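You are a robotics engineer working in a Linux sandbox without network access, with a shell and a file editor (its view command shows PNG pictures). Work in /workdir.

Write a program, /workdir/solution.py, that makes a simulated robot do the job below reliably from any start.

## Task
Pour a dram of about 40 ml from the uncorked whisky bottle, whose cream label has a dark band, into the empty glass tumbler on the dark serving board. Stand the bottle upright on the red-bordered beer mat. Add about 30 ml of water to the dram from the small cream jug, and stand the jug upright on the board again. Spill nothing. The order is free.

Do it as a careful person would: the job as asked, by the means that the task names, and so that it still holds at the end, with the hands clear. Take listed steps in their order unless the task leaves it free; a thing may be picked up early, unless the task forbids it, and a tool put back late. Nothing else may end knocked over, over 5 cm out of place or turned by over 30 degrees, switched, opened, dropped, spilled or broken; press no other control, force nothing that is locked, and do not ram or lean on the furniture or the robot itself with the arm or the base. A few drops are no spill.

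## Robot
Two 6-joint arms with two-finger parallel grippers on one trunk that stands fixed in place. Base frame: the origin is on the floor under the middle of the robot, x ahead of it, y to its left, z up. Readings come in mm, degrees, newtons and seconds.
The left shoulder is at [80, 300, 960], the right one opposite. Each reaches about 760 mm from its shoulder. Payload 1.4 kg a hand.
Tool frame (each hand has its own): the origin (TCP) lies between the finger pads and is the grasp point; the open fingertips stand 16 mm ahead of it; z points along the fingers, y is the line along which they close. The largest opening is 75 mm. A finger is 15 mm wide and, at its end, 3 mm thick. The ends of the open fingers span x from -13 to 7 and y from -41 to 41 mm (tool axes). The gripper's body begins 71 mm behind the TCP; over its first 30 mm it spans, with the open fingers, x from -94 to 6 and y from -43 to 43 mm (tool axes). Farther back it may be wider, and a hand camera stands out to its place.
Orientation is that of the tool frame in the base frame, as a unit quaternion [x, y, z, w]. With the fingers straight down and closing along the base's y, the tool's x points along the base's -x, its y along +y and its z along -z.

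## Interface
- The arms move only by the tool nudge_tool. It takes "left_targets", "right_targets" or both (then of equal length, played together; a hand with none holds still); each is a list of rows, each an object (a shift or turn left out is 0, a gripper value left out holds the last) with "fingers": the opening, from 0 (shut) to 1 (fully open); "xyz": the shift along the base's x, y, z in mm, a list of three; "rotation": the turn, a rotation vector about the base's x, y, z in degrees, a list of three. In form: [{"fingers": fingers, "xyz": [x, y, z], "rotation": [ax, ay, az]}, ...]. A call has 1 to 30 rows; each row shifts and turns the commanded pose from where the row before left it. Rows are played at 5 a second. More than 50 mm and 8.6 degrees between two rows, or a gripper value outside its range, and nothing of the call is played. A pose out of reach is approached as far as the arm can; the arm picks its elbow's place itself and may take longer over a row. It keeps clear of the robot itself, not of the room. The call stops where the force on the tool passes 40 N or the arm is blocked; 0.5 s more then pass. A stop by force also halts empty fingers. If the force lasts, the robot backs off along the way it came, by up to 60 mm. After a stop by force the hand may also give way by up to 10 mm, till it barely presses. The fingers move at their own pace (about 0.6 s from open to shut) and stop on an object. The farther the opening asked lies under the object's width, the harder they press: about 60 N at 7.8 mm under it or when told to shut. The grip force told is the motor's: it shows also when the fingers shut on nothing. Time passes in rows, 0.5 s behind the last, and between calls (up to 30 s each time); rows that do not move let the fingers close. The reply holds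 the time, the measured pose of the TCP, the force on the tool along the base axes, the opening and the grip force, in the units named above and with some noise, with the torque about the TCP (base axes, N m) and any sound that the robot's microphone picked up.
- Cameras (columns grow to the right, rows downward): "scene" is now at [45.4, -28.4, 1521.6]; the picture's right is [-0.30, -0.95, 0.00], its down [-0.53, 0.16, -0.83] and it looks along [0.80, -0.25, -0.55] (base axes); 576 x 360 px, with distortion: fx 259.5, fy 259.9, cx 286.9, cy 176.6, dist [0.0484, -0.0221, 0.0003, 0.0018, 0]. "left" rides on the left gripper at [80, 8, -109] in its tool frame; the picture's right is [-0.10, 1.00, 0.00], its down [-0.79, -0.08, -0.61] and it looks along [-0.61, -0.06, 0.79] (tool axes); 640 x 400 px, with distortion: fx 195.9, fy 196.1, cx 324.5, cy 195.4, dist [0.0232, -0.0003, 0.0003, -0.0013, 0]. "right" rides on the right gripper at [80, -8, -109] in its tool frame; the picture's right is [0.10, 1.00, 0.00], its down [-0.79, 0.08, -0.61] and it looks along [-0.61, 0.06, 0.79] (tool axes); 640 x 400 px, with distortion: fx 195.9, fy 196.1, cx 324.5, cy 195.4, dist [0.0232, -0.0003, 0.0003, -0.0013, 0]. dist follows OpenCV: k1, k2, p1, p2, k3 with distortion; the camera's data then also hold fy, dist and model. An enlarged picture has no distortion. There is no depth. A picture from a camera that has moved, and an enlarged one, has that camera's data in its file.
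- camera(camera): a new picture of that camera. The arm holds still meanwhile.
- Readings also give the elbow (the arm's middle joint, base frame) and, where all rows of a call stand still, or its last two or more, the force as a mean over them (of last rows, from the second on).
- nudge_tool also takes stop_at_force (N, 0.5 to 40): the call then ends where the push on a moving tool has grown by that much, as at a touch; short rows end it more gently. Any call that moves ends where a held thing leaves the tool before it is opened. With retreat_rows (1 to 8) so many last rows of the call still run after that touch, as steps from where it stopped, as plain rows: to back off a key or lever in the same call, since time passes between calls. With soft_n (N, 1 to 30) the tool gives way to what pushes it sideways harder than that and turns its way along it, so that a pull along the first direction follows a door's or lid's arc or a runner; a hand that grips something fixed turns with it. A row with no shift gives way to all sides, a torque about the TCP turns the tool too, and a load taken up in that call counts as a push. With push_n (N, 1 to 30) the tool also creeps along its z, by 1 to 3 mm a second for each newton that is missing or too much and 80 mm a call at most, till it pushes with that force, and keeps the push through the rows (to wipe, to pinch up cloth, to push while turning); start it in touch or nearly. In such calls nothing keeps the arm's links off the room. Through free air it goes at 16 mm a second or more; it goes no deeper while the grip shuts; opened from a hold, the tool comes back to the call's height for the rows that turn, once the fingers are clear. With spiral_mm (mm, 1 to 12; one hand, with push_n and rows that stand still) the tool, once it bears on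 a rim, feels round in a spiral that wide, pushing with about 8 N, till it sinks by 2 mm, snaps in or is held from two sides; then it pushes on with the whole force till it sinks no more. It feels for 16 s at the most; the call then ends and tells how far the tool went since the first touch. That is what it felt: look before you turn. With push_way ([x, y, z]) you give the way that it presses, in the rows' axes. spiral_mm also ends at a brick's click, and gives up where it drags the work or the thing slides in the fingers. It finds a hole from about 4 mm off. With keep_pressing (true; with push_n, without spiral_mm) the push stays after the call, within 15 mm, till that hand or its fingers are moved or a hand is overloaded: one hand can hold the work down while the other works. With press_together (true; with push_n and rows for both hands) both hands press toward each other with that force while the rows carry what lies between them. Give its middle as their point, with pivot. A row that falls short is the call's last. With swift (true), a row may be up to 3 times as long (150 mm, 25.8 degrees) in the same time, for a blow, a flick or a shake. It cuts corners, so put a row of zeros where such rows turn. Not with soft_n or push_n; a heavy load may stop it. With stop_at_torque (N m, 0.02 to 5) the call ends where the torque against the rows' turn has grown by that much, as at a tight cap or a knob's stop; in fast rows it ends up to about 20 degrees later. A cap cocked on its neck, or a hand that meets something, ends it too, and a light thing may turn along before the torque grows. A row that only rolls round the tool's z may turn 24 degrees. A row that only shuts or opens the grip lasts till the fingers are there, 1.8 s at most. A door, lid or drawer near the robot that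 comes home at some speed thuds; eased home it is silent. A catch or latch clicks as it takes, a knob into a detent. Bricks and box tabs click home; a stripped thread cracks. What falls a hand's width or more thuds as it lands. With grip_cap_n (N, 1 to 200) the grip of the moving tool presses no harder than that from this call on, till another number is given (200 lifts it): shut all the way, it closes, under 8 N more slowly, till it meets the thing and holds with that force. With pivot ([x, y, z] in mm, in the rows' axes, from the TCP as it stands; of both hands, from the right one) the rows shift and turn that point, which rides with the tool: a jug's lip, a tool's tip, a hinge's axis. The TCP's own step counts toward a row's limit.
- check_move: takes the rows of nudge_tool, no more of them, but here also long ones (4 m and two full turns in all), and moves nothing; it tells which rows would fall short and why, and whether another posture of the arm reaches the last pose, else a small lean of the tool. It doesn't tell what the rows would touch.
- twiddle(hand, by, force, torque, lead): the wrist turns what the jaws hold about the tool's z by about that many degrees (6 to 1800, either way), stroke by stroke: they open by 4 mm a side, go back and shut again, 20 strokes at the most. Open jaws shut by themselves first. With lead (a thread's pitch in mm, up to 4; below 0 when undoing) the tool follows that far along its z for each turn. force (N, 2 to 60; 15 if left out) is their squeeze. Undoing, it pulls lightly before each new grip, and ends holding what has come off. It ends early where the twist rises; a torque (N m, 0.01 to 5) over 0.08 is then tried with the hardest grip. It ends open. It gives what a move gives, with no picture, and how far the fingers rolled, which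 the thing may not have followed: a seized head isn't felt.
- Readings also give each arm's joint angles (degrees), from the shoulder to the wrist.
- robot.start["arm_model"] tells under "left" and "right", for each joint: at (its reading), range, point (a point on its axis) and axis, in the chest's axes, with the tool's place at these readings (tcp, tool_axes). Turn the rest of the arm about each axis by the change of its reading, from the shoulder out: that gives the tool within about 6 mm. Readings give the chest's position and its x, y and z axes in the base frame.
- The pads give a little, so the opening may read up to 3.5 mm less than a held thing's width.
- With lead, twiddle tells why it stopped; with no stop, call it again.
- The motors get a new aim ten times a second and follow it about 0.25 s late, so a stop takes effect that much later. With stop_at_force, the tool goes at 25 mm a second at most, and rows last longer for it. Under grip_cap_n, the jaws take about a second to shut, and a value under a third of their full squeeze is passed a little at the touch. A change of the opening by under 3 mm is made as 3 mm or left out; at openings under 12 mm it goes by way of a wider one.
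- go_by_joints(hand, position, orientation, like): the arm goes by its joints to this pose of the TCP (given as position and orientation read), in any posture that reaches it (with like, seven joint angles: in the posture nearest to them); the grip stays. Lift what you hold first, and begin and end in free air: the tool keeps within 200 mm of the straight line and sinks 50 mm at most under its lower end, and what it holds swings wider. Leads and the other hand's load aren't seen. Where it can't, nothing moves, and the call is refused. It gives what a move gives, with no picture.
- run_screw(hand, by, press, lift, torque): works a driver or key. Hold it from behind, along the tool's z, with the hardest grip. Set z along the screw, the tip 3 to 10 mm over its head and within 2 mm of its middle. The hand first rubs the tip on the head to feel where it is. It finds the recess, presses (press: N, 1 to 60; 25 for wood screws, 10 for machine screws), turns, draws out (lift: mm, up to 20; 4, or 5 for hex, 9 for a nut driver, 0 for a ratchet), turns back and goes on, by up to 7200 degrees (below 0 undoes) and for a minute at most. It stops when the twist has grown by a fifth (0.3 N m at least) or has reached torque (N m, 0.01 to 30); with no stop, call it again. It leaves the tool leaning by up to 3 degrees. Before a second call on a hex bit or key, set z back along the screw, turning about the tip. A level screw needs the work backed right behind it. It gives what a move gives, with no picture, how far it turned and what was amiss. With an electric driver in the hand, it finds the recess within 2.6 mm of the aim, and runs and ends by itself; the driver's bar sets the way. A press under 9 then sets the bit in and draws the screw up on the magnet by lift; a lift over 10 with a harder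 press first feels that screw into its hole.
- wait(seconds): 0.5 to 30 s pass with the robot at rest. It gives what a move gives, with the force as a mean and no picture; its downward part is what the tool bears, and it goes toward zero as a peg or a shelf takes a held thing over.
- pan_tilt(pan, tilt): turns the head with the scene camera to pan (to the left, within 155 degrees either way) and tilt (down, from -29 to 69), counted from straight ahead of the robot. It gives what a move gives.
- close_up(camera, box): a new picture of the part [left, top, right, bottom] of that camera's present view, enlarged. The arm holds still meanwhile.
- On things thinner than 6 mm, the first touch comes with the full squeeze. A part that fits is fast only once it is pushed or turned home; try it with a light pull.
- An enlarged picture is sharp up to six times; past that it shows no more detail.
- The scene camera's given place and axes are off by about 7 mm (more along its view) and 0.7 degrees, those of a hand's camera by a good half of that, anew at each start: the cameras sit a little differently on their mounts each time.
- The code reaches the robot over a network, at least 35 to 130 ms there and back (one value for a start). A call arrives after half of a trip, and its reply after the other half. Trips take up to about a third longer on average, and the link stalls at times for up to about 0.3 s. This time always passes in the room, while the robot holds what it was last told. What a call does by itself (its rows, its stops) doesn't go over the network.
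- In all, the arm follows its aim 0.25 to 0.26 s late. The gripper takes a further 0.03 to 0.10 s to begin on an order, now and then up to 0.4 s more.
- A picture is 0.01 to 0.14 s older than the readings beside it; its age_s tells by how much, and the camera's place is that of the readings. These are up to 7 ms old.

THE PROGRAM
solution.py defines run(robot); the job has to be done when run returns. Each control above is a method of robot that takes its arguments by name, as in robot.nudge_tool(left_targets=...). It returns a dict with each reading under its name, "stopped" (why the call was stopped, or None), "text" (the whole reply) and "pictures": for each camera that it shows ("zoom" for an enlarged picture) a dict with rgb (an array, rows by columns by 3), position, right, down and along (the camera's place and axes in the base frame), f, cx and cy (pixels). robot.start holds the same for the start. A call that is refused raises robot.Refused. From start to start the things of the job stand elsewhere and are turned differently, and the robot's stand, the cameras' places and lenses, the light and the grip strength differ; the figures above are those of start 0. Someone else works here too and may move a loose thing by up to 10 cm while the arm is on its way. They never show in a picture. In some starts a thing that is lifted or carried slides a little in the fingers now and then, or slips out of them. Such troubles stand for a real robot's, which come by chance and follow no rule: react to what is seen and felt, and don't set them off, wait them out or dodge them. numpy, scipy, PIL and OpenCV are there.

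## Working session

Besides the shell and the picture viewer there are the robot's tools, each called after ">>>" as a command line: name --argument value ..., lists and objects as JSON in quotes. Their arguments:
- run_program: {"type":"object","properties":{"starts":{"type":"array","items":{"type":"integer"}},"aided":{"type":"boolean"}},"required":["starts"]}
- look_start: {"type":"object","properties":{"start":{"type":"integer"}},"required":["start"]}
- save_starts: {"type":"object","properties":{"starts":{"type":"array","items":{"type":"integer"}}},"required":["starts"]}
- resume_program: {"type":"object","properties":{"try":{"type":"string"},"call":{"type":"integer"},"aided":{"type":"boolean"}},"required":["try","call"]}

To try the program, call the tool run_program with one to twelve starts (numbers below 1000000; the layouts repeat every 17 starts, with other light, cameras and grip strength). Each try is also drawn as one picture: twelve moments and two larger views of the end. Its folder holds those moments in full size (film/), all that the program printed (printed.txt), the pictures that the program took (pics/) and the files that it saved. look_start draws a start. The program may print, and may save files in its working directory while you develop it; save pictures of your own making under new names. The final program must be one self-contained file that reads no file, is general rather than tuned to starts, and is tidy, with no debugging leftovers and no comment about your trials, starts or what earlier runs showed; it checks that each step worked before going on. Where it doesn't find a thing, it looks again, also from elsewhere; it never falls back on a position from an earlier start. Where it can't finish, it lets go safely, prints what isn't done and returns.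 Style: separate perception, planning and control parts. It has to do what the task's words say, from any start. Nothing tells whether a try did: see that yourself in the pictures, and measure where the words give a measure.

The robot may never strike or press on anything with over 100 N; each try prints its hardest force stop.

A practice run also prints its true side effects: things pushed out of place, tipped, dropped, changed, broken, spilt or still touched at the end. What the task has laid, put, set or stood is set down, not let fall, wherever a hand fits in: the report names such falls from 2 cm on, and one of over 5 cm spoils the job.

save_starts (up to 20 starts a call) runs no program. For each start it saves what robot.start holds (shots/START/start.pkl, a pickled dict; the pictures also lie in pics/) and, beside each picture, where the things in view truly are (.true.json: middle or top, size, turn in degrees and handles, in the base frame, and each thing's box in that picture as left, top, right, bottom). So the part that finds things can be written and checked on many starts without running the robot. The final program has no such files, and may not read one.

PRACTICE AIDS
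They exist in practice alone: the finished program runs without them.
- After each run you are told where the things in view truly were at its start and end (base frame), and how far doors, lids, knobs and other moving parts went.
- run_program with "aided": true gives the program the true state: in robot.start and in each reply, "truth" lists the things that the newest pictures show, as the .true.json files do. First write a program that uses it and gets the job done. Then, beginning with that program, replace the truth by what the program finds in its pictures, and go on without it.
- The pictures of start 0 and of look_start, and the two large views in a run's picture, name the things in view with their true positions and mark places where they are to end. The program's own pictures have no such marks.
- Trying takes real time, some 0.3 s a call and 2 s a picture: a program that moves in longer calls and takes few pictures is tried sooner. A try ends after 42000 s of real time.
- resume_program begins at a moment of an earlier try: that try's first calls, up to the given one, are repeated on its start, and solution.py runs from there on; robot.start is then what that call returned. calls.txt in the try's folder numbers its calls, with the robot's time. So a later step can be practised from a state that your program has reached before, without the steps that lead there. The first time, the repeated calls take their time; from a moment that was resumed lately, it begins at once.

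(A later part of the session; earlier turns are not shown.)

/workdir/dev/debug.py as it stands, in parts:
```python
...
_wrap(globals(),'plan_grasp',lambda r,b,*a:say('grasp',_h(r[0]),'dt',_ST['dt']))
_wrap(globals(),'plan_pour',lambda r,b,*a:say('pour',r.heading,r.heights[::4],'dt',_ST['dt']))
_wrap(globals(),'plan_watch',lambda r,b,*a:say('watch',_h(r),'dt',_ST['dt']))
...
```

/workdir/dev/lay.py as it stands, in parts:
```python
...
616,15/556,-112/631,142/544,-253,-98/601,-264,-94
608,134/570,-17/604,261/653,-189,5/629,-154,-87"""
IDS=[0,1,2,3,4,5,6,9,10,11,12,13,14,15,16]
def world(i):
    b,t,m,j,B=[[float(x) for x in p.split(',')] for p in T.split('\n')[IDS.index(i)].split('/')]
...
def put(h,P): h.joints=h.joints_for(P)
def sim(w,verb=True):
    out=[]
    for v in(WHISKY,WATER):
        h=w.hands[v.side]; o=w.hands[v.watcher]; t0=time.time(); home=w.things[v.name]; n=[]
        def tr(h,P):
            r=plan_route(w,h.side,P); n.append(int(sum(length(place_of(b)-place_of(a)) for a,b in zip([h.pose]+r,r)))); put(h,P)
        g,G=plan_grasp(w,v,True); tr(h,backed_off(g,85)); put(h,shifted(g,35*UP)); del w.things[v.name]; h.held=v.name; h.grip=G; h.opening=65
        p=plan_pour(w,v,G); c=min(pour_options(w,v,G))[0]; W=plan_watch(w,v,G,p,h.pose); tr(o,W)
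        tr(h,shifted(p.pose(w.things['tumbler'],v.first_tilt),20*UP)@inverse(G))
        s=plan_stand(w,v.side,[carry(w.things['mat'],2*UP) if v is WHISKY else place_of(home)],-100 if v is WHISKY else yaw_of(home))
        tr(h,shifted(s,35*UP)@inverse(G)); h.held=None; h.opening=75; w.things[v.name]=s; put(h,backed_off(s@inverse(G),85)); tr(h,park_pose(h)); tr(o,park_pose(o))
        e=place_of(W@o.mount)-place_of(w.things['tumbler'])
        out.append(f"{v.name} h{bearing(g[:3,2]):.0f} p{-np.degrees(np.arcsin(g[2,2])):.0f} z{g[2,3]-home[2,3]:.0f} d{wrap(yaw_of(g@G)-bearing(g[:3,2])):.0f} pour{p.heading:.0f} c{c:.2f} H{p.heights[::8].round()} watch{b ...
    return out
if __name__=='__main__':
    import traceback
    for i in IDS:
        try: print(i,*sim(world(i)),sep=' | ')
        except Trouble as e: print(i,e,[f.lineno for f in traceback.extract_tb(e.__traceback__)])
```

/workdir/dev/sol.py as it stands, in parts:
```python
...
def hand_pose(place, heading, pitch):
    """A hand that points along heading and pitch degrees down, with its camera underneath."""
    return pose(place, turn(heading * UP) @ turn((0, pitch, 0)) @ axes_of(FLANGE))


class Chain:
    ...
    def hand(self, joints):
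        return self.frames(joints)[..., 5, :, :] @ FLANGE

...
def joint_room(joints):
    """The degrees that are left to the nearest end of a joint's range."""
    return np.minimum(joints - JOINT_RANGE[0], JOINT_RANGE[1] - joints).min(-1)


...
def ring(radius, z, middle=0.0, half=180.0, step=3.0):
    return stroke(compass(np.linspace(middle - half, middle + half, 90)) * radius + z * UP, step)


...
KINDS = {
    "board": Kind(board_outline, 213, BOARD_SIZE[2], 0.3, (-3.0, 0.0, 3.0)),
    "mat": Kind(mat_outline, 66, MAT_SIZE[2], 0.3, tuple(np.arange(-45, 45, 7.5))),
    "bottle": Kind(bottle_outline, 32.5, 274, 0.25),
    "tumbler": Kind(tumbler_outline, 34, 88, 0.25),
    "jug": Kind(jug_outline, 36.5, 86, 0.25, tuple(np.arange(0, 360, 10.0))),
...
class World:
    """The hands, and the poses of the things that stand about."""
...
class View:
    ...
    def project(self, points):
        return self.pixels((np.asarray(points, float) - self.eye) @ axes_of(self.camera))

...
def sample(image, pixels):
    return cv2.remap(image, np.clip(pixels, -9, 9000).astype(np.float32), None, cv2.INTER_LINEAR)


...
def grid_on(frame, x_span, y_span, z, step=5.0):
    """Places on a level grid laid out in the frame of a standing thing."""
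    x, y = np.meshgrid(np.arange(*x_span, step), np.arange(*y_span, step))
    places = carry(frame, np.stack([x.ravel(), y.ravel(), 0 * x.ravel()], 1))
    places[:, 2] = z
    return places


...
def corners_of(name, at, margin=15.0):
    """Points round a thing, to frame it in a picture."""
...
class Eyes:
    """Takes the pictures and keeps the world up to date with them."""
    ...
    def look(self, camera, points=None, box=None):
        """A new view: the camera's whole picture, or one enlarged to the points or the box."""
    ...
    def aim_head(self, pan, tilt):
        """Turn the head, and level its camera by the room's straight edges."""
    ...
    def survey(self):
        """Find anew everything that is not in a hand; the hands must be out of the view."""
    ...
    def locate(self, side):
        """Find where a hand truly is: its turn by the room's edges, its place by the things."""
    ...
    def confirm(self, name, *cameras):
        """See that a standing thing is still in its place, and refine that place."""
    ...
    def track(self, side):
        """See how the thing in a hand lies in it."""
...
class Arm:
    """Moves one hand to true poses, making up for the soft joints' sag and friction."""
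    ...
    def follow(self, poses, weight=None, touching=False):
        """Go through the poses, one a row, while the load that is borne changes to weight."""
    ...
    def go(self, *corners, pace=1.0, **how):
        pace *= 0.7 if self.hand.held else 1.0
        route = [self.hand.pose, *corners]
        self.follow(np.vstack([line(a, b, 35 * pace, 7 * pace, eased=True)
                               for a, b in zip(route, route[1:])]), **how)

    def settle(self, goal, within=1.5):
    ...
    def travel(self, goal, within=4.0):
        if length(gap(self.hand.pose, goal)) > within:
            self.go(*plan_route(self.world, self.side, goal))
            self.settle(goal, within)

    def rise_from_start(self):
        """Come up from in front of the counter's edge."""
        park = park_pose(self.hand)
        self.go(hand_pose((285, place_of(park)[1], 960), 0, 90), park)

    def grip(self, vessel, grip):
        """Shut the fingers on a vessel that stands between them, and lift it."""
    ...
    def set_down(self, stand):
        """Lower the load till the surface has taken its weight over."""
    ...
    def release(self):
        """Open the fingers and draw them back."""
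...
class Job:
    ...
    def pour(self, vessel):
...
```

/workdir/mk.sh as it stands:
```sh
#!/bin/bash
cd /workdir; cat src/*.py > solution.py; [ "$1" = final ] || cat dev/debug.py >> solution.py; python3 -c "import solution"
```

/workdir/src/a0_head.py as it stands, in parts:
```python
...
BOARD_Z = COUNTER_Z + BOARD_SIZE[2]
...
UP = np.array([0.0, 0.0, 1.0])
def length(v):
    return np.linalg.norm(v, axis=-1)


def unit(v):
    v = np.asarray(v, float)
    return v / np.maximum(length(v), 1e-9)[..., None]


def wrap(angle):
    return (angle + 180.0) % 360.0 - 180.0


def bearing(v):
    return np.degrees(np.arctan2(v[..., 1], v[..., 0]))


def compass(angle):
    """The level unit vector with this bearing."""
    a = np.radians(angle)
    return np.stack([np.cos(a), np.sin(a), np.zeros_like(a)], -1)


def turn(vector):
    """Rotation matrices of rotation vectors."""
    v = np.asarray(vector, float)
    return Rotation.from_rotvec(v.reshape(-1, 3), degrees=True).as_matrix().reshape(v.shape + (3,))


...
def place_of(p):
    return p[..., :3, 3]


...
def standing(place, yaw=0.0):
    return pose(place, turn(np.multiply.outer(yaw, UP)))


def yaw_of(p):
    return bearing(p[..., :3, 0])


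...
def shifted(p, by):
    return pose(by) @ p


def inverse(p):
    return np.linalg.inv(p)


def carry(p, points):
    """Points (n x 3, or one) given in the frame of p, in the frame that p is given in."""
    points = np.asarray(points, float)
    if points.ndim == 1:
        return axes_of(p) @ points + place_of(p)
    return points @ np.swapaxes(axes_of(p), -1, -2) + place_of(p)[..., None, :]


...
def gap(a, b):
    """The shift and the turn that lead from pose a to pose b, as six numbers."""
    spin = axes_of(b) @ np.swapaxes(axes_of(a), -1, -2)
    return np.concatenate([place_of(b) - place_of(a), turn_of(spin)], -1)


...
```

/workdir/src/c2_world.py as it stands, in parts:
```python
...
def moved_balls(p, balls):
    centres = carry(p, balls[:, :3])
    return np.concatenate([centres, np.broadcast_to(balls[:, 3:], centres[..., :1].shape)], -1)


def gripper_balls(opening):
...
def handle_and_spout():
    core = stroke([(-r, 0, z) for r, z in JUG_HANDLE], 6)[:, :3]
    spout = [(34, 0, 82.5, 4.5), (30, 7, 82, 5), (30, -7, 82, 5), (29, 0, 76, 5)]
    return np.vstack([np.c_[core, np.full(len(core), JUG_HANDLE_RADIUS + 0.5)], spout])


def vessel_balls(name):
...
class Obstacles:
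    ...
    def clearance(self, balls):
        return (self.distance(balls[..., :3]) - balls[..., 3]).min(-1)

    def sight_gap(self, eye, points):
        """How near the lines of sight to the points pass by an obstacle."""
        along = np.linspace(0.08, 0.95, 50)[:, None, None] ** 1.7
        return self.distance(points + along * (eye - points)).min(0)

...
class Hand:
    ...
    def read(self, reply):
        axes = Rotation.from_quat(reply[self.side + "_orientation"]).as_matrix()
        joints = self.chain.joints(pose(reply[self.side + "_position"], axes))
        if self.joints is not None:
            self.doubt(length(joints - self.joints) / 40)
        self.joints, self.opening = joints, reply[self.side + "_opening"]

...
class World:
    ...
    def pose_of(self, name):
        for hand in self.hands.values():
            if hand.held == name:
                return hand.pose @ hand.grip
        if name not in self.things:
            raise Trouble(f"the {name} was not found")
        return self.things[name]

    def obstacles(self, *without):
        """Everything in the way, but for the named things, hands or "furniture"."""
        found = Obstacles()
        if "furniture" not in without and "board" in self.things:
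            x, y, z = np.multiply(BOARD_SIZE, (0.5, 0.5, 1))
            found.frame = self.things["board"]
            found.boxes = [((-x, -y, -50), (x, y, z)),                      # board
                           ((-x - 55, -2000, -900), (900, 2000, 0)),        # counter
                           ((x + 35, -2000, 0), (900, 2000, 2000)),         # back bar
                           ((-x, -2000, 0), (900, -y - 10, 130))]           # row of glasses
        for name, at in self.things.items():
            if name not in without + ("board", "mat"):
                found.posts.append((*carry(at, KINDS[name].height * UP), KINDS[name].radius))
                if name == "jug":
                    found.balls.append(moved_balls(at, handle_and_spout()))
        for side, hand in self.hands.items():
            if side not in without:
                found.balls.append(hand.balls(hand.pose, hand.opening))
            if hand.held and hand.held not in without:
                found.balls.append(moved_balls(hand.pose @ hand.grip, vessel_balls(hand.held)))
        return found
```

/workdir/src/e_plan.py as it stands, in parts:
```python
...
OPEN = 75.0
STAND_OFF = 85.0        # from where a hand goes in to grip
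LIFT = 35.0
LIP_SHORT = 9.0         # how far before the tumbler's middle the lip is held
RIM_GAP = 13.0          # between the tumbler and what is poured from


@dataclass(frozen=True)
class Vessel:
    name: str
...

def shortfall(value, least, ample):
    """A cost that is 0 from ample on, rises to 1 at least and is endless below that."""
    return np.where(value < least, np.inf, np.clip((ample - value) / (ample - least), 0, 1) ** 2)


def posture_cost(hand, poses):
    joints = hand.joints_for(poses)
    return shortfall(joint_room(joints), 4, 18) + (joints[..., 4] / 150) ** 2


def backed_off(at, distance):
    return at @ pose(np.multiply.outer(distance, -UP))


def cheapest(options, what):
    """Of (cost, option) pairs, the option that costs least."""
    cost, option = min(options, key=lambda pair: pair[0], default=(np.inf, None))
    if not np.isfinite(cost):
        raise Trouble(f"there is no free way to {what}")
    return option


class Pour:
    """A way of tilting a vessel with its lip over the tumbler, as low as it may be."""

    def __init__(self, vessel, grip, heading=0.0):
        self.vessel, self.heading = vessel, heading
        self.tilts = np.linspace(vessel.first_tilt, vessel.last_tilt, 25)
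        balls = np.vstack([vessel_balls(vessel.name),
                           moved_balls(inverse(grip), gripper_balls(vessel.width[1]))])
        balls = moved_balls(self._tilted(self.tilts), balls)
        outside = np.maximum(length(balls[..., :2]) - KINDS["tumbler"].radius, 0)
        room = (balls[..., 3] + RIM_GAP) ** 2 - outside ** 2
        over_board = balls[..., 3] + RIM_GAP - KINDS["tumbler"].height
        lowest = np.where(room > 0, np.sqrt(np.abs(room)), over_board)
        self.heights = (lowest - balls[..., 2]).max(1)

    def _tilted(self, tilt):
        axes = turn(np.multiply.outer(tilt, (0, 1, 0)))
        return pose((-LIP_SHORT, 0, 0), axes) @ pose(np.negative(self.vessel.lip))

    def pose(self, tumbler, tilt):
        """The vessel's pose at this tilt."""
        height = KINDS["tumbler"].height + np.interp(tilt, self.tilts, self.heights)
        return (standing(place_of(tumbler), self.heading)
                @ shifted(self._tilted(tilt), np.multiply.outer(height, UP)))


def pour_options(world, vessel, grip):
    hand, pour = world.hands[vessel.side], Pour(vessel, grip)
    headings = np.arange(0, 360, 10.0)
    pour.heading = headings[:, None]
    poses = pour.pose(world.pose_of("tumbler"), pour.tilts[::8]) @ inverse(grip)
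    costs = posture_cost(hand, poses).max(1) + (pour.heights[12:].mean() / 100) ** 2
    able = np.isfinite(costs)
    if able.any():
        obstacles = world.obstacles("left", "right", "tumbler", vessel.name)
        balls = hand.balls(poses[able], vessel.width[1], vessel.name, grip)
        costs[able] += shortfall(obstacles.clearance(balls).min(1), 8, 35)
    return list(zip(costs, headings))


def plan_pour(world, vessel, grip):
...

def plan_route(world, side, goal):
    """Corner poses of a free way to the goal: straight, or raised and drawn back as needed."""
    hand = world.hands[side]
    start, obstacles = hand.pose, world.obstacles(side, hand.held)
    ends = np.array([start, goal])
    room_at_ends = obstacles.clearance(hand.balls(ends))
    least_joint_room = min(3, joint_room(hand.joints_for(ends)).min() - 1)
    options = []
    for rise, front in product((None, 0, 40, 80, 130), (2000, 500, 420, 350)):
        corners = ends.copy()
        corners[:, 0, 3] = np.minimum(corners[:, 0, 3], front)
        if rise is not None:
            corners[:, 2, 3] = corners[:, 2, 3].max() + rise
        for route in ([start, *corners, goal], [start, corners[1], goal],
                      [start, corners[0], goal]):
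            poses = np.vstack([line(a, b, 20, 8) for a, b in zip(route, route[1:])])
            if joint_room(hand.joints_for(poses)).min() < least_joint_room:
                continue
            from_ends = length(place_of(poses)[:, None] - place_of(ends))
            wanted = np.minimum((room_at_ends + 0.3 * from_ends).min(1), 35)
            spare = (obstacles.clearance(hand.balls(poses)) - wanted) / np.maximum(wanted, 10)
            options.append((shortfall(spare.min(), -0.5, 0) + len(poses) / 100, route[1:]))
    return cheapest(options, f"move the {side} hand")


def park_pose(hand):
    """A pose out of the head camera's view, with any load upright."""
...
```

View /workdir/dev/m1.png

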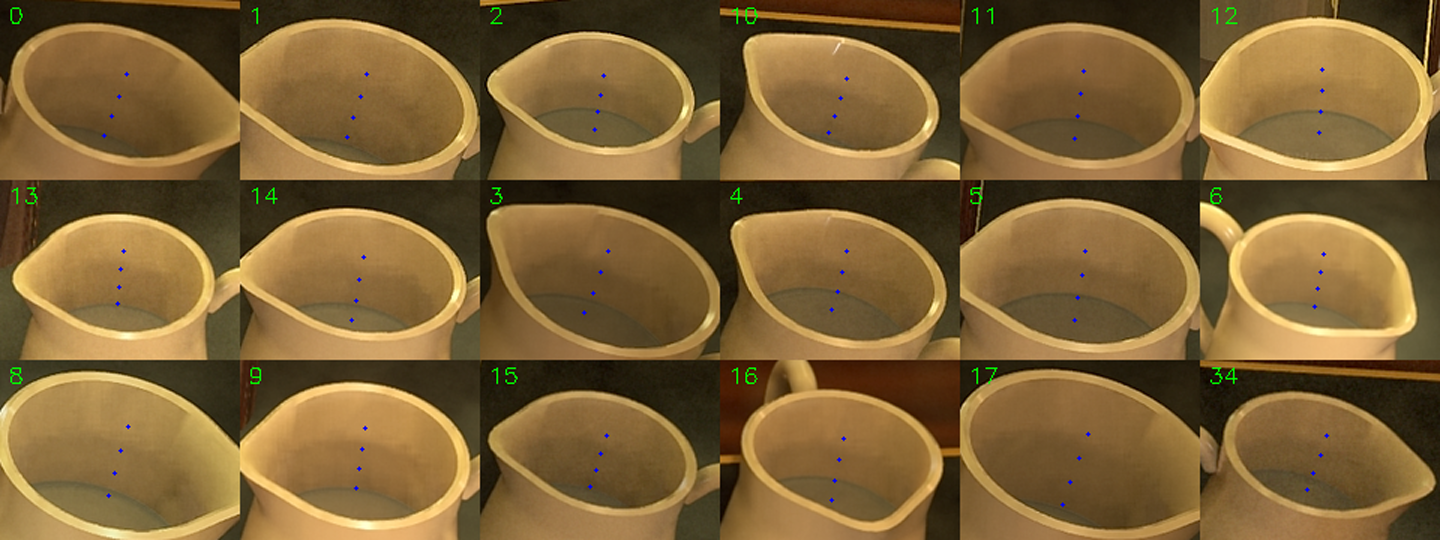

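```bash
cd /workdir; python3 - <<'E'
s=open('src/e_plan.py').read()
a=s.index('@dataclass(frozen=True)\nclass Vessel'); b=s.index('def shortfall')
s=s[:a]+'''def grips_of(swings, holds, depth):
    """Poses of a vessel in the hand: its lip's bearing from the hand's, and (pitch, height)."""
    return np.array([inverse(hand_pose(height * UP, -swing, pitch) @ pose(depth * UP))
                     for swing in swings for pitch, height in holds])


@dataclass(frozen=True, eq=False)
class Vessel:
    name: str
    sides: tuple        # the hands that may take it
    grips: np.ndarray
    width: tuple        # the openings that a good grip can have
    weight: float       # a first guess, in newtons
    lip: tuple
    first_tilt: float   # at which nothing runs out yet
    last_tilt: float
    tilt_step: float


WHISKY = Vessel("bottle", ("left",), grips_of([-90], [(10, 120)], 4), width=(58, 68), weight=4.5,
                lip=(11, 0, 274), first_tilt=68, last_tilt=108, tilt_step=0.7)
WATER = Vessel("jug", ("right", "left"),
               np.vstack([grips_of(range(120, 241, 6), [(20, 64), (29, 63), (40, 62)], 1),
                          grips_of(range(-36, 37, 12), [(29, 68), (40, 66)], 1)]),
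               width=(56, 70), weight=2.5,
               lip=(38, 0, 86), first_tilt=30, last_tilt=76, tilt_step=1.0)


'''+s[b:]
a=s.index('class Pour:'); b=s.index('def plan_route')
s=s[:a]+'''class Pour:
    """A way of tilting a vessel with its lip over the tumbler, as low as it may be."""

    def __init__(self, vessel, grip, heading, raised):
        self.vessel, self.heading, self.raised = vessel, heading, raised
        self.tilts = np.linspace(vessel.first_tilt, vessel.last_tilt, 25)
        balls = np.vstack([vessel_balls(vessel.name),
                           moved_balls(inverse(grip), gripper_balls(np.mean(vessel.width)))])
        balls = moved_balls(self._tilted(self.tilts), balls)
        outside = np.maximum(length(balls[..., :2]) - KINDS["tumbler"].radius, 0)
        room = (balls[..., 3] + RIM_GAP) ** 2 - outside ** 2
        over_board = balls[..., 3] + RIM_GAP - KINDS["tumbler"].height
        lowest = np.where(room > 0, np.sqrt(np.abs(room)), over_board)
        self.heights = (lowest - balls[..., 2]).max(1)

    def _tilted(self, tilt):
        axes = turn(np.multiply.outer(tilt, (0, 1, 0)))
        return pose((-LIP_SHORT, 0, 0), axes) @ pose(np.negative(self.vessel.lip))

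    def pose(self, tumbler, tilt):
        """The vessel's pose at this tilt."""
        height = KINDS["tumbler"].height + self.raised + np.interp(tilt, self.tilts, self.heights)
        return (standing(place_of(tumbler), self.heading)
                @ shifted(self._tilted(tilt), np.multiply.outer(height, UP)))


def best_pour(world, hand, vessel, grip):
    """The cost of the best pour with this grip, and that pour."""
    headings, raises = np.array(list(product(range(0, 360, 6), (0, 10, 20))), float).T
    pours = Pour(vessel, grip, headings[:, None], raises[:, None])
    poses = pours.pose(world.pose_of("tumbler"), pours.tilts[::8]) @ inverse(grip)
    costs = posture_cost(hand, poses).max(1) + ((pours.heights[8:].mean() + raises) / 80) ** 2
    able = np.isfinite(costs)
    obstacles = world.obstacles("left", "right", "tumbler", vessel.name)
    balls = hand.balls(poses[able], np.mean(vessel.width), vessel.name, grip)
    costs[able] += shortfall(obstacles.clearance(balls).min(1), 6, 30)
    best = costs.argmin()
    return costs[best], Pour(vessel, grip, headings[best], raises[best])


def plan_pour(world, hand, vessel):
    return cheapest([best_pour(world, hand, vessel, hand.grip)], f"pour from the {vessel.name}")


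def hold_costs(world, hand, name, stands, grips):
    """For each pose of a standing vessel and each grip, the cost of going in or out."""
    ways = backed_off(inverse(grips)[:, None], np.linspace(0, STAND_OFF, 4))
    poses = stands[:, None, None] @ ways
    costs = posture_cost(hand, poses).max(-1)
    able = np.isfinite(costs)
    room = world.obstacles("left", "right", name).clearance(hand.balls(poses[able], OPEN))
    costs[able] += shortfall(room.min(-1), 4, 20)
    return costs


def grip_costs(vessel):
    """How near the fingers come to a handle or a spout in each grip."""
    ears = Obstacles(balls=[handle_and_spout()] if vessel is WATER else [])
    ways = backed_off(inverse(vessel.grips)[:, None], np.linspace(0, STAND_OFF, 18))
    return shortfall(ears.clearance(moved_balls(ways, gripper_balls(OPEN))).min(1), 2.0, 9)


def stand_costs(world, name, stands):
    neighbours = world.obstacles("left", "right", "furniture", name)
    return shortfall(neighbours.clearance(moved_balls(stands, vessel_balls(name))), 3, 30)


def stands_at(places, yaw=0.0, step=10.0):
    return standing(np.reshape(places, (-1, 1, 3)), yaw + np.arange(0, 360, step)).reshape(-1, 4, 4)


def board_stands(world):
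    places = grid_on(world.pose_of("board"), (-55, 30), (-120, 121), BOARD_Z, 40)
    return stands_at(places, step=15.0)


@dataclass
class Take:
    side: str
    at: np.ndarray              # the vessel's pose; a round one is counted as turned to suit
    grip: np.ndarray
    move_to: np.ndarray = None  # where to stand it first, if no grip here serves for pouring


def plan_take(world, vessel, to_pour):
    """With which hand and grip to take a vessel."""
    at, grips, own = world.pose_of(vessel.name), vessel.grips, grip_costs(vessel)
    stands = at[None] if vessel is WATER else stands_at(place_of(at), step=4.0)
    hands = [world.hands[side] for side in vessel.sides]
    taking = np.array([hold_costs(world, h, vessel.name, stands, grips) + own for h in hands])
    pouring = np.array([[best_pour(world, h, vessel, grip)[0] if to_pour else 0 for grip in grips]
                        for h in hands])[:, None]
    costs = taking + pouring
    h, s, g = np.unravel_index(costs.argmin(), costs.shape)
    options = [(costs.min(), Take(vessel.sides[h], stands[s], grips[g]))]
    if vessel is WATER and to_pour and costs.min() > pouring.min() + REGRIP_COST:
        stands = board_stands(world)
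        crowding = stand_costs(world, vessel.name, stands)
        stands, crowding = stands[crowding < 0.5], crowding[crowding < 0.5]
        there = np.array([hold_costs(world, h, vessel.name, stands, grips) + own for h in hands])
        then = (there + pouring).min((0, 2)) + crowding + length(gap(at, stands)) / 1000
        costs = taking + there + then[:, None] + REGRIP_COST
        h, s, g = np.unravel_index(costs.argmin(), costs.shape)
        options.append((costs.min(), Take(vessel.sides[h], at, grips[g], stands[s])))
    return cheapest(options, f"take the {vessel.name}")


def plan_stand(world, hand, stands):
    """In which of these poses to stand what a hand holds; the first is the likeliest."""
    costs = (hold_costs(world, hand, hand.held, stands, hand.grip[None])[:, 0]
             + stand_costs(world, hand.held, stands) + length(gap(stands[0], stands)) / 500)
    return cheapest(zip(costs, stands), f"stand the {hand.held}")


def plan_watch(world, hand, worker, pour):
    """A pose from which the free hand sees the level and is out of the other's way."""
    tumbler = world.pose_of("tumbler")
    level = carry(tumbler, 25 * UP)
    poses, costs = [], []
    for around, distance, rise, swerve in product(range(90, 271, 8), (260, 320, 380), (14, 20),
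                                                  (-20, 0, 20)):
        eye = level + distance * (compass(around) + np.tan(np.radians(rise)) * UP)
        poses.append(hand_pose(eye, around + 180 + swerve, 8 + rise) @ pose(-place_of(hand.mount)))
        costs.append((distance / 900) ** 2 + (swerve / 100) ** 2 + (rise / 50) ** 2)
    poses = np.array(poses)
    costs = costs + posture_cost(hand, poses) + shortfall(place_of(poses)[:, 0], 300, 360)
    pouring = worker.balls(pour.pose(tumbler, pour.tilts[::6]) @ inverse(worker.grip))
    obstacles = world.obstacles(hand.side)
    screens = world.obstacles("left", "right", "tumbler", worker.held, "furniture")
    for found in (obstacles, screens):
        found.balls.append(pouring.reshape(-1, 4))
    able = np.isfinite(costs)
    costs[able] += shortfall(obstacles.clearance(hand.balls(poses[able])), 20, 60)
    wall = np.vstack([ring(26, z, step=20)[:, :3] for z in (10, 42)]) + place_of(tumbler)
    for k in np.flatnonzero(np.isfinite(costs)):
        eye = place_of(poses[k] @ hand.mount)
        costs[k] += 2 * shortfall(screens.sight_gap(eye, wall).min(), -5, 20)
    return cheapest(zip(costs, poses), "watch the tumbler")


'''+s[b:]
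s=s.replace('''RIM_GAP = 13.0          # between the tumbler and what is poured from
''','''RIM_GAP = 13.0          # between the tumbler and what is poured from
REGRIP_COST = 0.8
''')
open('src/e_plan.py','w').write(s)
s=open('src/c2_world.py').read()
s=s.replace('''                found.posts.append((*carry(at, KINDS[name].height * UP), KINDS[name].radius))
''','''                steps = STEPPED.get(name, [(KINDS[name].radius, KINDS[name].height)])
                found.posts += [(*carry(at, top * UP), radius) for radius, top in steps]
''')
s=s.replace('''@dataclass
class Obstacles''','''STEPPED = {"bottle": ((32.5, 190), (22, 215), (15, 274)), "dasher": ((21, 70), (14, 104), (4, 124))}


@dataclass
class Obstacles''')
open('src/c2_world.py','w').write(s)
s=open('src/a0_head.py').read()
s=s.replace('''    v = np.asarray(vector, float)
    return Rotation.from_rotvec(v.reshape(-1, 3), degrees=True).as_matrix().reshape(v.shape + (3,))
''','''    angle = np.radians(length(vector))[..., None, None]
    cross = np.cross(np.eye(3), unit(vector)[..., None, :])
    return np.eye(3) + np.sin(angle) * cross + (1 - np.cos(angle)) * (cross @ cross)
''')
open('src/a0_head.py','w').write(s)
s=open('dev/lay.py').read()
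a=s.index('def sim('); b=s.index("if __name__")
s=s[:a]+'''def sim(w,verb=True):
    out=[]
    for v in(WHISKY,WATER):
      for k in range(3):
        t0=time.time(); t=plan_take(w,v,True); G=t.grip; g=t.at@inverse(G)
        h=w.hands[t.side]; o=w.hands['left' if t.side=='right' else 'right']; home=w.things[v.name]; n=[]
        def tr(h,P):
            r=plan_route(w,h.side,P); n.append(int(sum(length(place_of(b)-place_of(a)) for a,b in zip([h.pose]+r,r)))); put(h,P)
        tr(h,backed_off(g,85)); put(h,shifted(g,35*UP)); del w.things[v.name]; h.held=v.name; h.grip=G; h.opening=65
        txt=f"{t.side[0]} h{bearing(g[:3,2]):.0f} p{-np.degrees(np.arcsin(g[2,2])):.0f} d{wrap(yaw_of(g@G)-bearing(g[:3,2])):.0f}"
        if t.move_to is None:
            c,p=best_pour(w,h,v,G); W=plan_watch(w,o,h,p); tr(o,W)
            tr(h,shifted(p.pose(w.things['tumbler'],v.first_tilt),10*UP)@inverse(G))
            s=plan_stand(w,h,stands_at(carry(w.things['mat'],2*UP),-100) if v is WHISKY else np.vstack([home[None],board_stands(w)]))
            e=place_of(W@o.mount)-place_of(w.things['tumbler']); txt+=f" pour{p.heading:.0f} c{c:.2f} H{(p.heights[::8]+p.raised).round().astype(int)} w{bearing(e):.0f},{length(e):.0f}"
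        else: s=t.move_to; txt+=f" MOVE {gap(home,s)[[0,1,5]].round()}"
        tr(h,shifted(s,35*UP)@inverse(G)); h.held=None; h.opening=75; w.things[v.name]=s; put(h,backed_off(s@inverse(G),85)); tr(h,park_pose(h)); tr(o,park_pose(o))
        out.append(txt+f" {time.time()-t0:.1f}s")
        if t.move_to is None: break
    return out
'''+s[b:]
s=s.replace('''629,-154,-87"""''','''629,-154,-87
585,-150/640,120/540,-278,85/600,-285,-93
620,-20/600,250/590,-170,70/630,-140,-86"""'''.replace('\n585','\n600,0/585').replace('\n620,-20','\n620,130/620,-20')).replace('15,16]','15,16,7,8]')
open('dev/lay.py','w').write(s)
E
cd dev; python3 lay.py
```

```text
0 | l h-26 p10 d-90 pour240 c0.44 H[46 21 17 16] w-166,275 1.5s | r h8 p40 d-120 pour240 c0.20 H[65 38 34 40] w114,337 2.6s
1 | l h-18 p10 d-90 pour240 c0.42 H[46 21 17 16] w-174,275 1.4s | r h-37 p40 d120 pour180 c0.27 H[65 38 34 40] w122,275 2.7s
2 | l h-14 p10 d-90 pour246 c0.41 H[46 21 17 16] w-150,275 1.4s | r h-37 p40 d120 pour186 c0.23 H[65 38 34 40] w130,275 2.9s
3 | l h-30 p10 d-90 pour258 c0.60 H[46 21 17 16] w-166,337 1.3s | r h8 p40 d36 MOVE [-0. 72. 46.] 2.2s | r h-48 p29 d138 MOVE [ 0.  0. 90.] 2.1s | r h-36 p40 d-144 pour234 c0.35 H[65 38 37 50] w106,337 2.0s
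4 there is no free way to take the jug [53, 34, 1099, 991]
5 | l h-14 p10 d-90 pour246 c0.39 H[46 21 17 16] w-158,275 1.4s | l h-30 p20 d120 pour90 c0.33 H[65 42 46 50] w-126,398 2.9s
6 there is no free way to watch the tumbler [53, 41, 1132, 991]
9 | l h-22 p10 d-90 pour252 c0.43 H[46 21 17 16] w-166,275 1.3s | l h-44 p40 d138 pour90 c0.30 H[65 38 35 48] w-134,398 2.3s
10 | l h-26 p10 d-90 pour240 c0.40 H[46 21 17 16] w-158,275 1.4s | r h4 p40 d36 MOVE [-9. 38. 35.] 1.9s | r h-45 p40 d120 pour168 c0.21 H[65 38 34 40] w146,337 2.6s
11 | l h-6 p10 d-90 pour246 c0.37 H[46 21 17 16] w-150,275 1.4s | r h-23 p29 d120 pour180 c0.29 H[65 38 41 46] w138,275 3.1s
12 | l h-22 p10 d-90 pour276 c0.74 H[46 21 17 16] w-142,337 1.3s | l h-78 p29 d-174 MOVE [-11. -13.  87.] 2.2s | r h-33 p20 d-132 pour270 c0.98 H[85 64 75 84] w130,398 1.6s
13 | l h-14 p10 d-90 pour252 c0.42 H[46 21 17 16] w-166,275 1.4s | l h-25 p29 d120 pour96 c0.26 H[65 38 41 46] w-134,398 2.9s
14 there is no free way to move the right hand [53, 42, 37, 1157, 991]
15 | l h-26 p10 d-90 pour234 c0.39 H[46 21 17 16] w-158,275 1.6s | r h-44 p40 d126 pour174 c0.22 H[65 38 35 43] w122,275 2.6s
16 | l h-18 p10 d-90 pour246 c0.40 H[46 21 17 16] w-150,275 1.5s | r h-37 p29 d-138 pour252 c0.99 H[75 48 58 69] w114,337 3.0s
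7 | l h-30 p10 d-90 pour246 c0.48 H[46 21 17 16] w-166,275 1.5s | r h25 p40 d-120 pour240 c0.20 H[65 38 34 40] w122,337 2.7s
8 there is no free way to take the jug [53, 34, 1099, 991]
```

```bash
cd /workdir; python3 - <<'E'
s=open('src/e_plan.py').read()
s=s.replace('''               np.vstack([grips_of(range(120, 241, 6), [(20, 64), (29, 63), (40, 62)], 1),
                          grips_of(range(-36, 37, 12), [(29, 68), (40, 66)], 1)]),
''','''               grips_of([*range(-42, 43, 14), *range(124, 237, 8)],
                        [(20, 64), (30, 65), (40, 67), (50, 69)], 1),
''')
s=s.replace('''    def __init__(self, vessel, grip, heading, raised):
        self.vessel, self.heading, self.raised = vessel, heading, raised
''','''    def __init__(self, vessel, grip, skew, heading, raised):
        self.vessel, self.skew, self.heading, self.raised = vessel, skew, heading, raised
''')
s=s.replace('''        axes = turn(np.multiply.outer(tilt, (0, 1, 0)))
''','''        axes = turn(np.multiply.outer(tilt, (0, 1, 0))) @ turn(self.skew * UP)
''')
a=s.index('def best_pour'); b=s.index('def plan_pour')
s=s[:a]+'''def best_pour(world, hand, vessel, grip):
    """The cost of the best pour with this grip, and that pour."""
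    obstacles = world.obstacles("left", "right", "tumbler", vessel.name)
    headings, options = np.arange(0, 360, 6.0), [(np.inf, None)]
    for skew in vessel.skews:
        pours = Pour(vessel, grip, skew, headings[:, None], 0.0)
        poses = pours.pose(world.pose_of("tumbler"), pours.tilts[::8]) @ inverse(grip)
        postures = posture_cost(hand, poses).max(1) + (skew / 40) ** 2
        able = postures < min(cost for cost, _ in options)
        if not able.any():
            continue
        balls = hand.balls(poses[able], np.mean(vessel.width), vessel.name, grip)
        for raised in (0, 10, 20):
            room = obstacles.clearance(balls + (0, 0, raised, 0)).min(1)
            costs = (postures[able] + shortfall(room, 6, 30)
                     + ((pours.heights[8:].mean() + raised) / 80) ** 2)
            options.append((costs.min(), (skew, headings[able][costs.argmin()], raised)))
    cost, way = min(options, key=lambda pair: pair[0])
    return cost, way and Pour(vessel, grip, *way)


'''+s[b:]
s=s.replace('''    tilt_step: float

''','''    tilt_step: float
    skews: tuple = (0,)  # how far beside its lip's own way it may be tilted

''').replace("last_tilt=76, tilt_step=1.0)","last_tilt=76, tilt_step=1.0, skews=(0, -16, 16))")
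s=s.replace('''        then = (there + pouring).min((0, 2)) + crowding + length(gap(at, stands)) / 1000
        costs = taking + there + then[:, None] + REGRIP_COST
''','''        onward = (there + pouring).min((0, 2))
        for _ in range(3):
            standing_it = there + (crowding + onward + REGRIP_COST)[:, None]
            onward = np.minimum(onward, (there + standing_it.min(1, keepdims=True)).min((0, 2)))
        costs = taking + standing_it + length(gap(at, stands))[:, None] / 2000
''')
s=s.replace('''(-55, 30), (-120, 121), BOARD_Z, 40)
    return stands_at(places, step=15.0)''','''(-58, 40), (-128, 129), BOARD_Z, 32)
    return stands_at(places, step=12.0)''')
open('src/e_plan.py','w').write(s)
s=open('dev/lay.py').read()
s=s.replace('for k in range(3)','for k in range(5)').replace(' pour{p.heading:.0f}',' pour{p.heading:.0f}/{p.skew}').replace('out.append(txt+','if v is WATER: out.append(txt+')
s=s.replace('''def sim(w,verb=True):
    out=[]''','''out=[]
def sim(w,verb=True):
    out.clear()''').replace('print(i,e,','print(i,*out,e,')
open('dev/lay.py','w').write(s)
E
cd dev; python3 lay.py
```

```text
0 there is no free way to take the jug [54, 35, 1110, 992]
1 | r h41 p50 d42 MOVE [  6.  -1. -47.] 3.4s | r h8 p20 d28 pour90/-16 c0.29 H[67 39 24 15] w138,337 2.9s
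2 | r h-41 p30 d124 pour186/0 c0.38 H[65 38 40 48] w138,275 5.1s
3 | r h16 p50 d28 MOVE [ -9.  25. -44.] 4.1s | r h42 p50 d-42 MOVE [  4.  32. -72.] 4.1s | r h60 p40 d-132 pour234/0 c0.28 H[65 38 33 44] w106,337 2.8s
4 | r h23 p30 d28 pour102/-16 c0.31 H[67 39 24 15] w138,337 3.5s
5 | r h-34 p30 d124 pour180/0 c0.29 H[65 38 40 48] w146,337 4.2s
6 | r h-12 p20 d-124 pour258/16 c1.12 H[77 57 69 79] w114,398 1.9s
9 | l h-46 p40 d140 pour90/0 c0.35 H[65 38 33 47] w-134,398 3.5s
10 | r h-2 p50 d42 MOVE [-13.  31.  44.] 3.4s | r h-40 p40 d124 pour168/0 c0.20 H[65 38 33 40] w146,337 2.9s
11 | r h-27 p30 d124 pour180/0 c0.28 H[65 38 40 48] w154,337 4.6s
12 | l h-24 p20 d132 pour108/0 c2.08 H[85 64 75 84] w-134,398 4.4s
13 | l h-29 p40 d124 pour96/0 c0.20 H[65 38 33 40] w-142,398 4.7s
14 | r h-32 p20 d124 pour156/0 c1.24 H[85 63 68 76] w154,337 2.9s
15 | r h-42 p40 d124 pour174/0 c0.20 H[65 38 33 40] w122,275 3.4s
16 | r h-35 p30 d-140 pour258/-16 c0.45 H[67 39 42 52] w122,337 3.6s
7 | r h-53 p40 d-42 pour300/16 c0.50 H[67 39 26 18] w162,398 3.8s
8 there is no free way to take the jug [54, 35, 1110, 992]
```

```bash
cd /workdir; python3 - <<'E'
s=open('src/e_plan.py').read()
s=s.replace('''    """A cost that is 0 from ample on, rises to 1 at least and is endless below that."""
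    return np.where(value < least, np.inf, np.clip((ample - value) / (ample - least), 0, 1) ** 2)
''','''    """A cost that is 0 from ample on, rises steeply towards least and is endless below that."""
    spare = np.clip((value - least) / (ample - least), 0, 1)
    return np.where(value < least, np.inf, 0.5 * (1 - spare) ** 2 / (spare + 0.15))
''')
s=s.replace('shortfall(joint_room(joints), 4, 18)','shortfall(joint_room(joints), 1, 20)').replace('shortfall(room, 6, 30)','shortfall(room, 2, 30)').replace('shortfall(room.min(-1), 4, 20)','shortfall(room.min(-1), 1, 20)').replace('.min(1), 2.0, 9)','.min(1), 1, 10)').replace('vessel_balls(name))), 3, 30)','vessel_balls(name))), 1, 30)').replace('[:, 0], 300, 360)','[:, 0], 280, 360)').replace('[able])), 20, 60)','[able])), 12, 60)').replace('2 * shortfall(screens.sight_gap(eye, wall).min(), -5, 20)','shortfall(screens.sight_gap(eye, wall).min(), -5, 25)')
s=s.replace('*range(124, 237, 8)]','*range(120, 145, 6), 155, 168, 180, 192, 205,\n                         *range(216, 241, 6)]')
open('src/e_plan.py','w').write(s)
E
cat > src/g_job.py <<'E'
# ======================================================================================
# The job
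# ======================================================================================

class Job:
    def __init__(self, robot):
        self.robot, self.world = robot, World(robot.start)
        self.eyes = Eyes(robot, self.world)
        self.arms = {side: Arm(robot, self.world, side) for side in self.world.hands}

    def begin(self):
        for arm in self.arms.values():
            arm.rise_from_start()
        self.eyes.aim_head(0, 42)

    def look_round(self, first):
        for side in sorted(self.arms, key=lambda s: s != first):
            self.arms[side].travel(park_pose(self.world.hands[side]), within=25)
        self.eyes.survey()
        for side in self.arms:
            self.eyes.locate(side)

    def pick_up(self, vessel, take):
        arm, world = self.arms[take.side], self.world
        world.things[vessel.name] = take.at
        arm.travel(backed_off(take.at @ inverse(take.grip), STAND_OFF))
        for distance in (45, 0):
            self.eyes.locate(take.side)
            self.eyes.confirm(vessel.name, take.side)
            goal = backed_off(world.things[vessel.name] @ inverse(take.grip), distance)
            arm.go(goal, pace=0.3)
            arm.settle(goal)
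        self.eyes.look(take.side)
        arm.grip(vessel, inverse(arm.hand.pose) @ world.things[vessel.name])
        self.eyes.track(take.side)
        return arm

    def pour(self, vessel, arm):
        world, hand = self.world, arm.hand
        watcher = self.arms["left" if arm.side == "right" else "right"]
        pour = plan_pour(world, hand, vessel)
        watcher.travel(plan_watch(world, watcher.hand, hand, pour))
        self.eyes.locate(watcher.side)

        def hold(tilt):
            return pour.pose(world.things["tumbler"], tilt) @ inverse(hand.grip)

        arm.travel(shifted(hold(vessel.first_tilt), 10 * UP))
        self.eyes.confirm("tumbler", watcher.side, "scene")
        frame = corners_of("tumbler", world.things["tumbler"], 25)
        ref = None
        tilt, k, after = vessel.first_tilt, 0, 0
        while tilt < vessel.last_tilt:
            if k % 14 == 0 and not after:
                self.eyes.track(arm.side)
                arm.settle(hold(tilt), 3)
            tilt += vessel.tilt_step * (0.6 if after else 1)
            k += 1
            arm.follow(hold(tilt)[None])
            view = self.eyes.look(watcher.side, frame)
            pts = carry(world.things["tumbler"], np.vstack([ring(r, 11, step=1)[:, :3] for r in range(2, 28)]))
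            now = np.log(sample(cv2.GaussianBlur(view.rgb.astype(np.float32), (0, 0), 1), view.project(pts)[None])[0] + 14)
            ch = 0 if ref is None else (np.abs(now - ref).max(1) > 0.25).mean()
            if not after: ref = now
            if after or (ch > 0.04 and k % 14 != 1):
                after += 1
                self.eyes.look(watcher.side, frame)
                if after == 1: print("onset", tilt)
                if after == 7: self.eyes.look("scene", corners_of("tumbler", world.things["tumbler"], 70))
                if after > (8 if vessel is WHISKY else 14): break
        arm.follow(hold(np.linspace(tilt, tilt - 10, 4)[1:]))
        self.eyes.look(watcher.side, frame)
        self.robot.wait(seconds=1)
        self.eyes.look(watcher.side, frame)
        arm.follow(hold(np.linspace(tilt - 10, vessel.first_tilt, 12)))
        arm.go(shifted(hand.pose, 10 * UP))

    def stand(self, arm, stands):
        world, hand = self.world, arm.hand
        stand = plan_stand(world, hand, stands)
        arm.travel(shifted(stand, LIFT * UP) @ inverse(hand.grip))
        self.eyes.track(arm.side)
        arm.set_down(stand)
        world.things[hand.held] = stand
        arm.release()


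def run(robot):
    job = Job(robot)
    job.begin()
    job.look_round("left")
    arm = job.pick_up(WHISKY, plan_take(job.world, WHISKY, True))
    job.pour(WHISKY, arm)
    job.stand(arm, stands_at(carry(job.world.things["mat"], 2 * UP), -100))
    job.look_round("left")
    for _ in range(4):
        take = plan_take(job.world, WATER, True)
        arm = job.pick_up(WATER, take)
        if take.move_to is None:
            job.pour(WATER, arm)
        job.stand(arm, np.vstack([(take.at if take.move_to is None else take.move_to)[None], board_stands(job.world)]))
        job.look_round(arm.side)
        if take.move_to is None:
            break
E
sed -i "s/^_wrap(globals(),'plan_grasp'.*/_wrap(globals(),'plan_take',lambda r,b,*a:say('take',r.side,_h(r.at@inverse(r.grip)),'d %.0f'%-bearing(inverse(r.grip)[:3,2]),'' if r.move_to is None else 'MOVE '+_p(r.move_to),'dt',_ST['dt']))/; s/say('pour',r.heading,r.heights\[::4\]/say('pour',r.heading,r.skew,r.raised+r.heights[::4]/" dev/debug.py; ./mk.sh
```

```text
(no output)
```

>>> run_program --starts '[5]' --aided true

```text
start 5: the program ran to its end; ended at 42 s after 33 calls; force stops 0; side effects: malt is still touched; picture: runs/013_start5/film.png
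truly, at the start (base frame, mm): 
truly, at the end (base frame, mm): whisky bottle middle [701.0, 139.0, 1039.0], turned 18.0 degrees; medium tumbler middle [614.0, -23.0, 975.0], turned 160.0 degrees; beer mat middle [563.0, 214.0, 904.0], turned -1.0 degrees; water jug middle [594.0, -151.0, 974.0], turned -90.0 degrees; whisky bottle middle [868.0, 227.0, 1175.0], turned -95.0 degrees; dasher top middle [709.0, -104.0, 1034.0], turned -90.0 degrees; serving board middle [659.0, -167.0, 917.0], turned -90.0 degrees; dasher bottle middle [709.0, -104.0, 978.0], turned -90.0 degrees; glass jar middle [609.0, -294.0, 1006.0], turned -90.0 degrees; cork stopper middle [868.0, 227.0, 1308.0], turned -95.0 degrees; whisky bottle middle [854.0, -153.0, 1188.0], turned -90.0 degrees; cork stopper middle [608.0, 348.0, 919.0], turned -90.0 degrees; cork stopper middle [854.0, -153.0, 1334.0], turned -90.0 degrees; peated whisky bottle middle [846.0, 61.0, 1533.0], turned -86.0 degrees; whisky bottle middle [868.0, 227.0, 1538.0], turned -81.0 degrees
 33   41.5 STOPPED stopped in row 10 (left hand): the held thing left the tool; the commanded pose is now the measured one time_s: 41.5
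left_position: [691.6, 103.0, 1128.8]
left_orientation: [0.237, 0.662, 0.047, 0.709]
left_wrist_force: [-0.8, -0.8, -0.5]
left_ft_torque: [0.03, 0.05, -0.02]
left_opening: 29.3
left_grasp_force: 60.1
left_joint angles: [19.8, 34.6, 0.0, 71.7, -16.9, 93.9, -23.5]
left_elbow: [220.4, 242.
 33   41.5 TROUBLE pour/travel/follow the left hand lost its load
  ~~~~~~~~^^^^^^^^^^^^^
  File "solution.py", line 1444, in g
    try: r=f(*a,**k)
           ~^^^^^^^^
  File "solution.py", line 1361, in pour
    arm.travel(shifted(hold(vessel.first_tilt), 10 * UP))
    ~~~~~~~~~~^^^^^^^^^^^^^^^^^^^^^^^^^^^^^^^^^^^^^^^^^^^
  File "solution.py", line 1444, in g
    try: r=f(*a,**k)
           ~^^^^^^^^
  File "solution.py", line 1264, in travel
    self.go(*plan_route(self.world, self.side, goal))
    ~~~~~~~^^^^^^^^^^^^^^^^^^^^^^^^^^^^^^^^^^^^^^^^^^
  File "solution.py", line 1250, in go
    self.follow(np.vstack([line(a, b, 35 * pace, 7 * pace, eased=True)
    ~~~~~~~~~~~^^^^^^^^^^^^^^^^^^^^^^^^^^^^^^^^^^^^^^^^^^^^^^^^^^^^^^^
                           for a, b in zip(route, route[1:])]), **how)
                           ^^^^^^^^^^^^^^^^^^^^^^^^^^^^^^^^^^^^^^^^^^^
  File "solution.py", line 1444, in g
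    try: r=f(*a,**k)
           ~^^^^^^^^
  File "solution.py", line 1243, in follow
    self._play(rows)
    ~~~~~~~~~~^^^^^^
  File "solution.py", line 1219, in _play
    raise Trouble(f"the {self.side} hand "
                  + ("lost its load" if lost else f"was stopped: {reply['stopped']}"))
<run_path>.Trouble: the left hand lost its load
```

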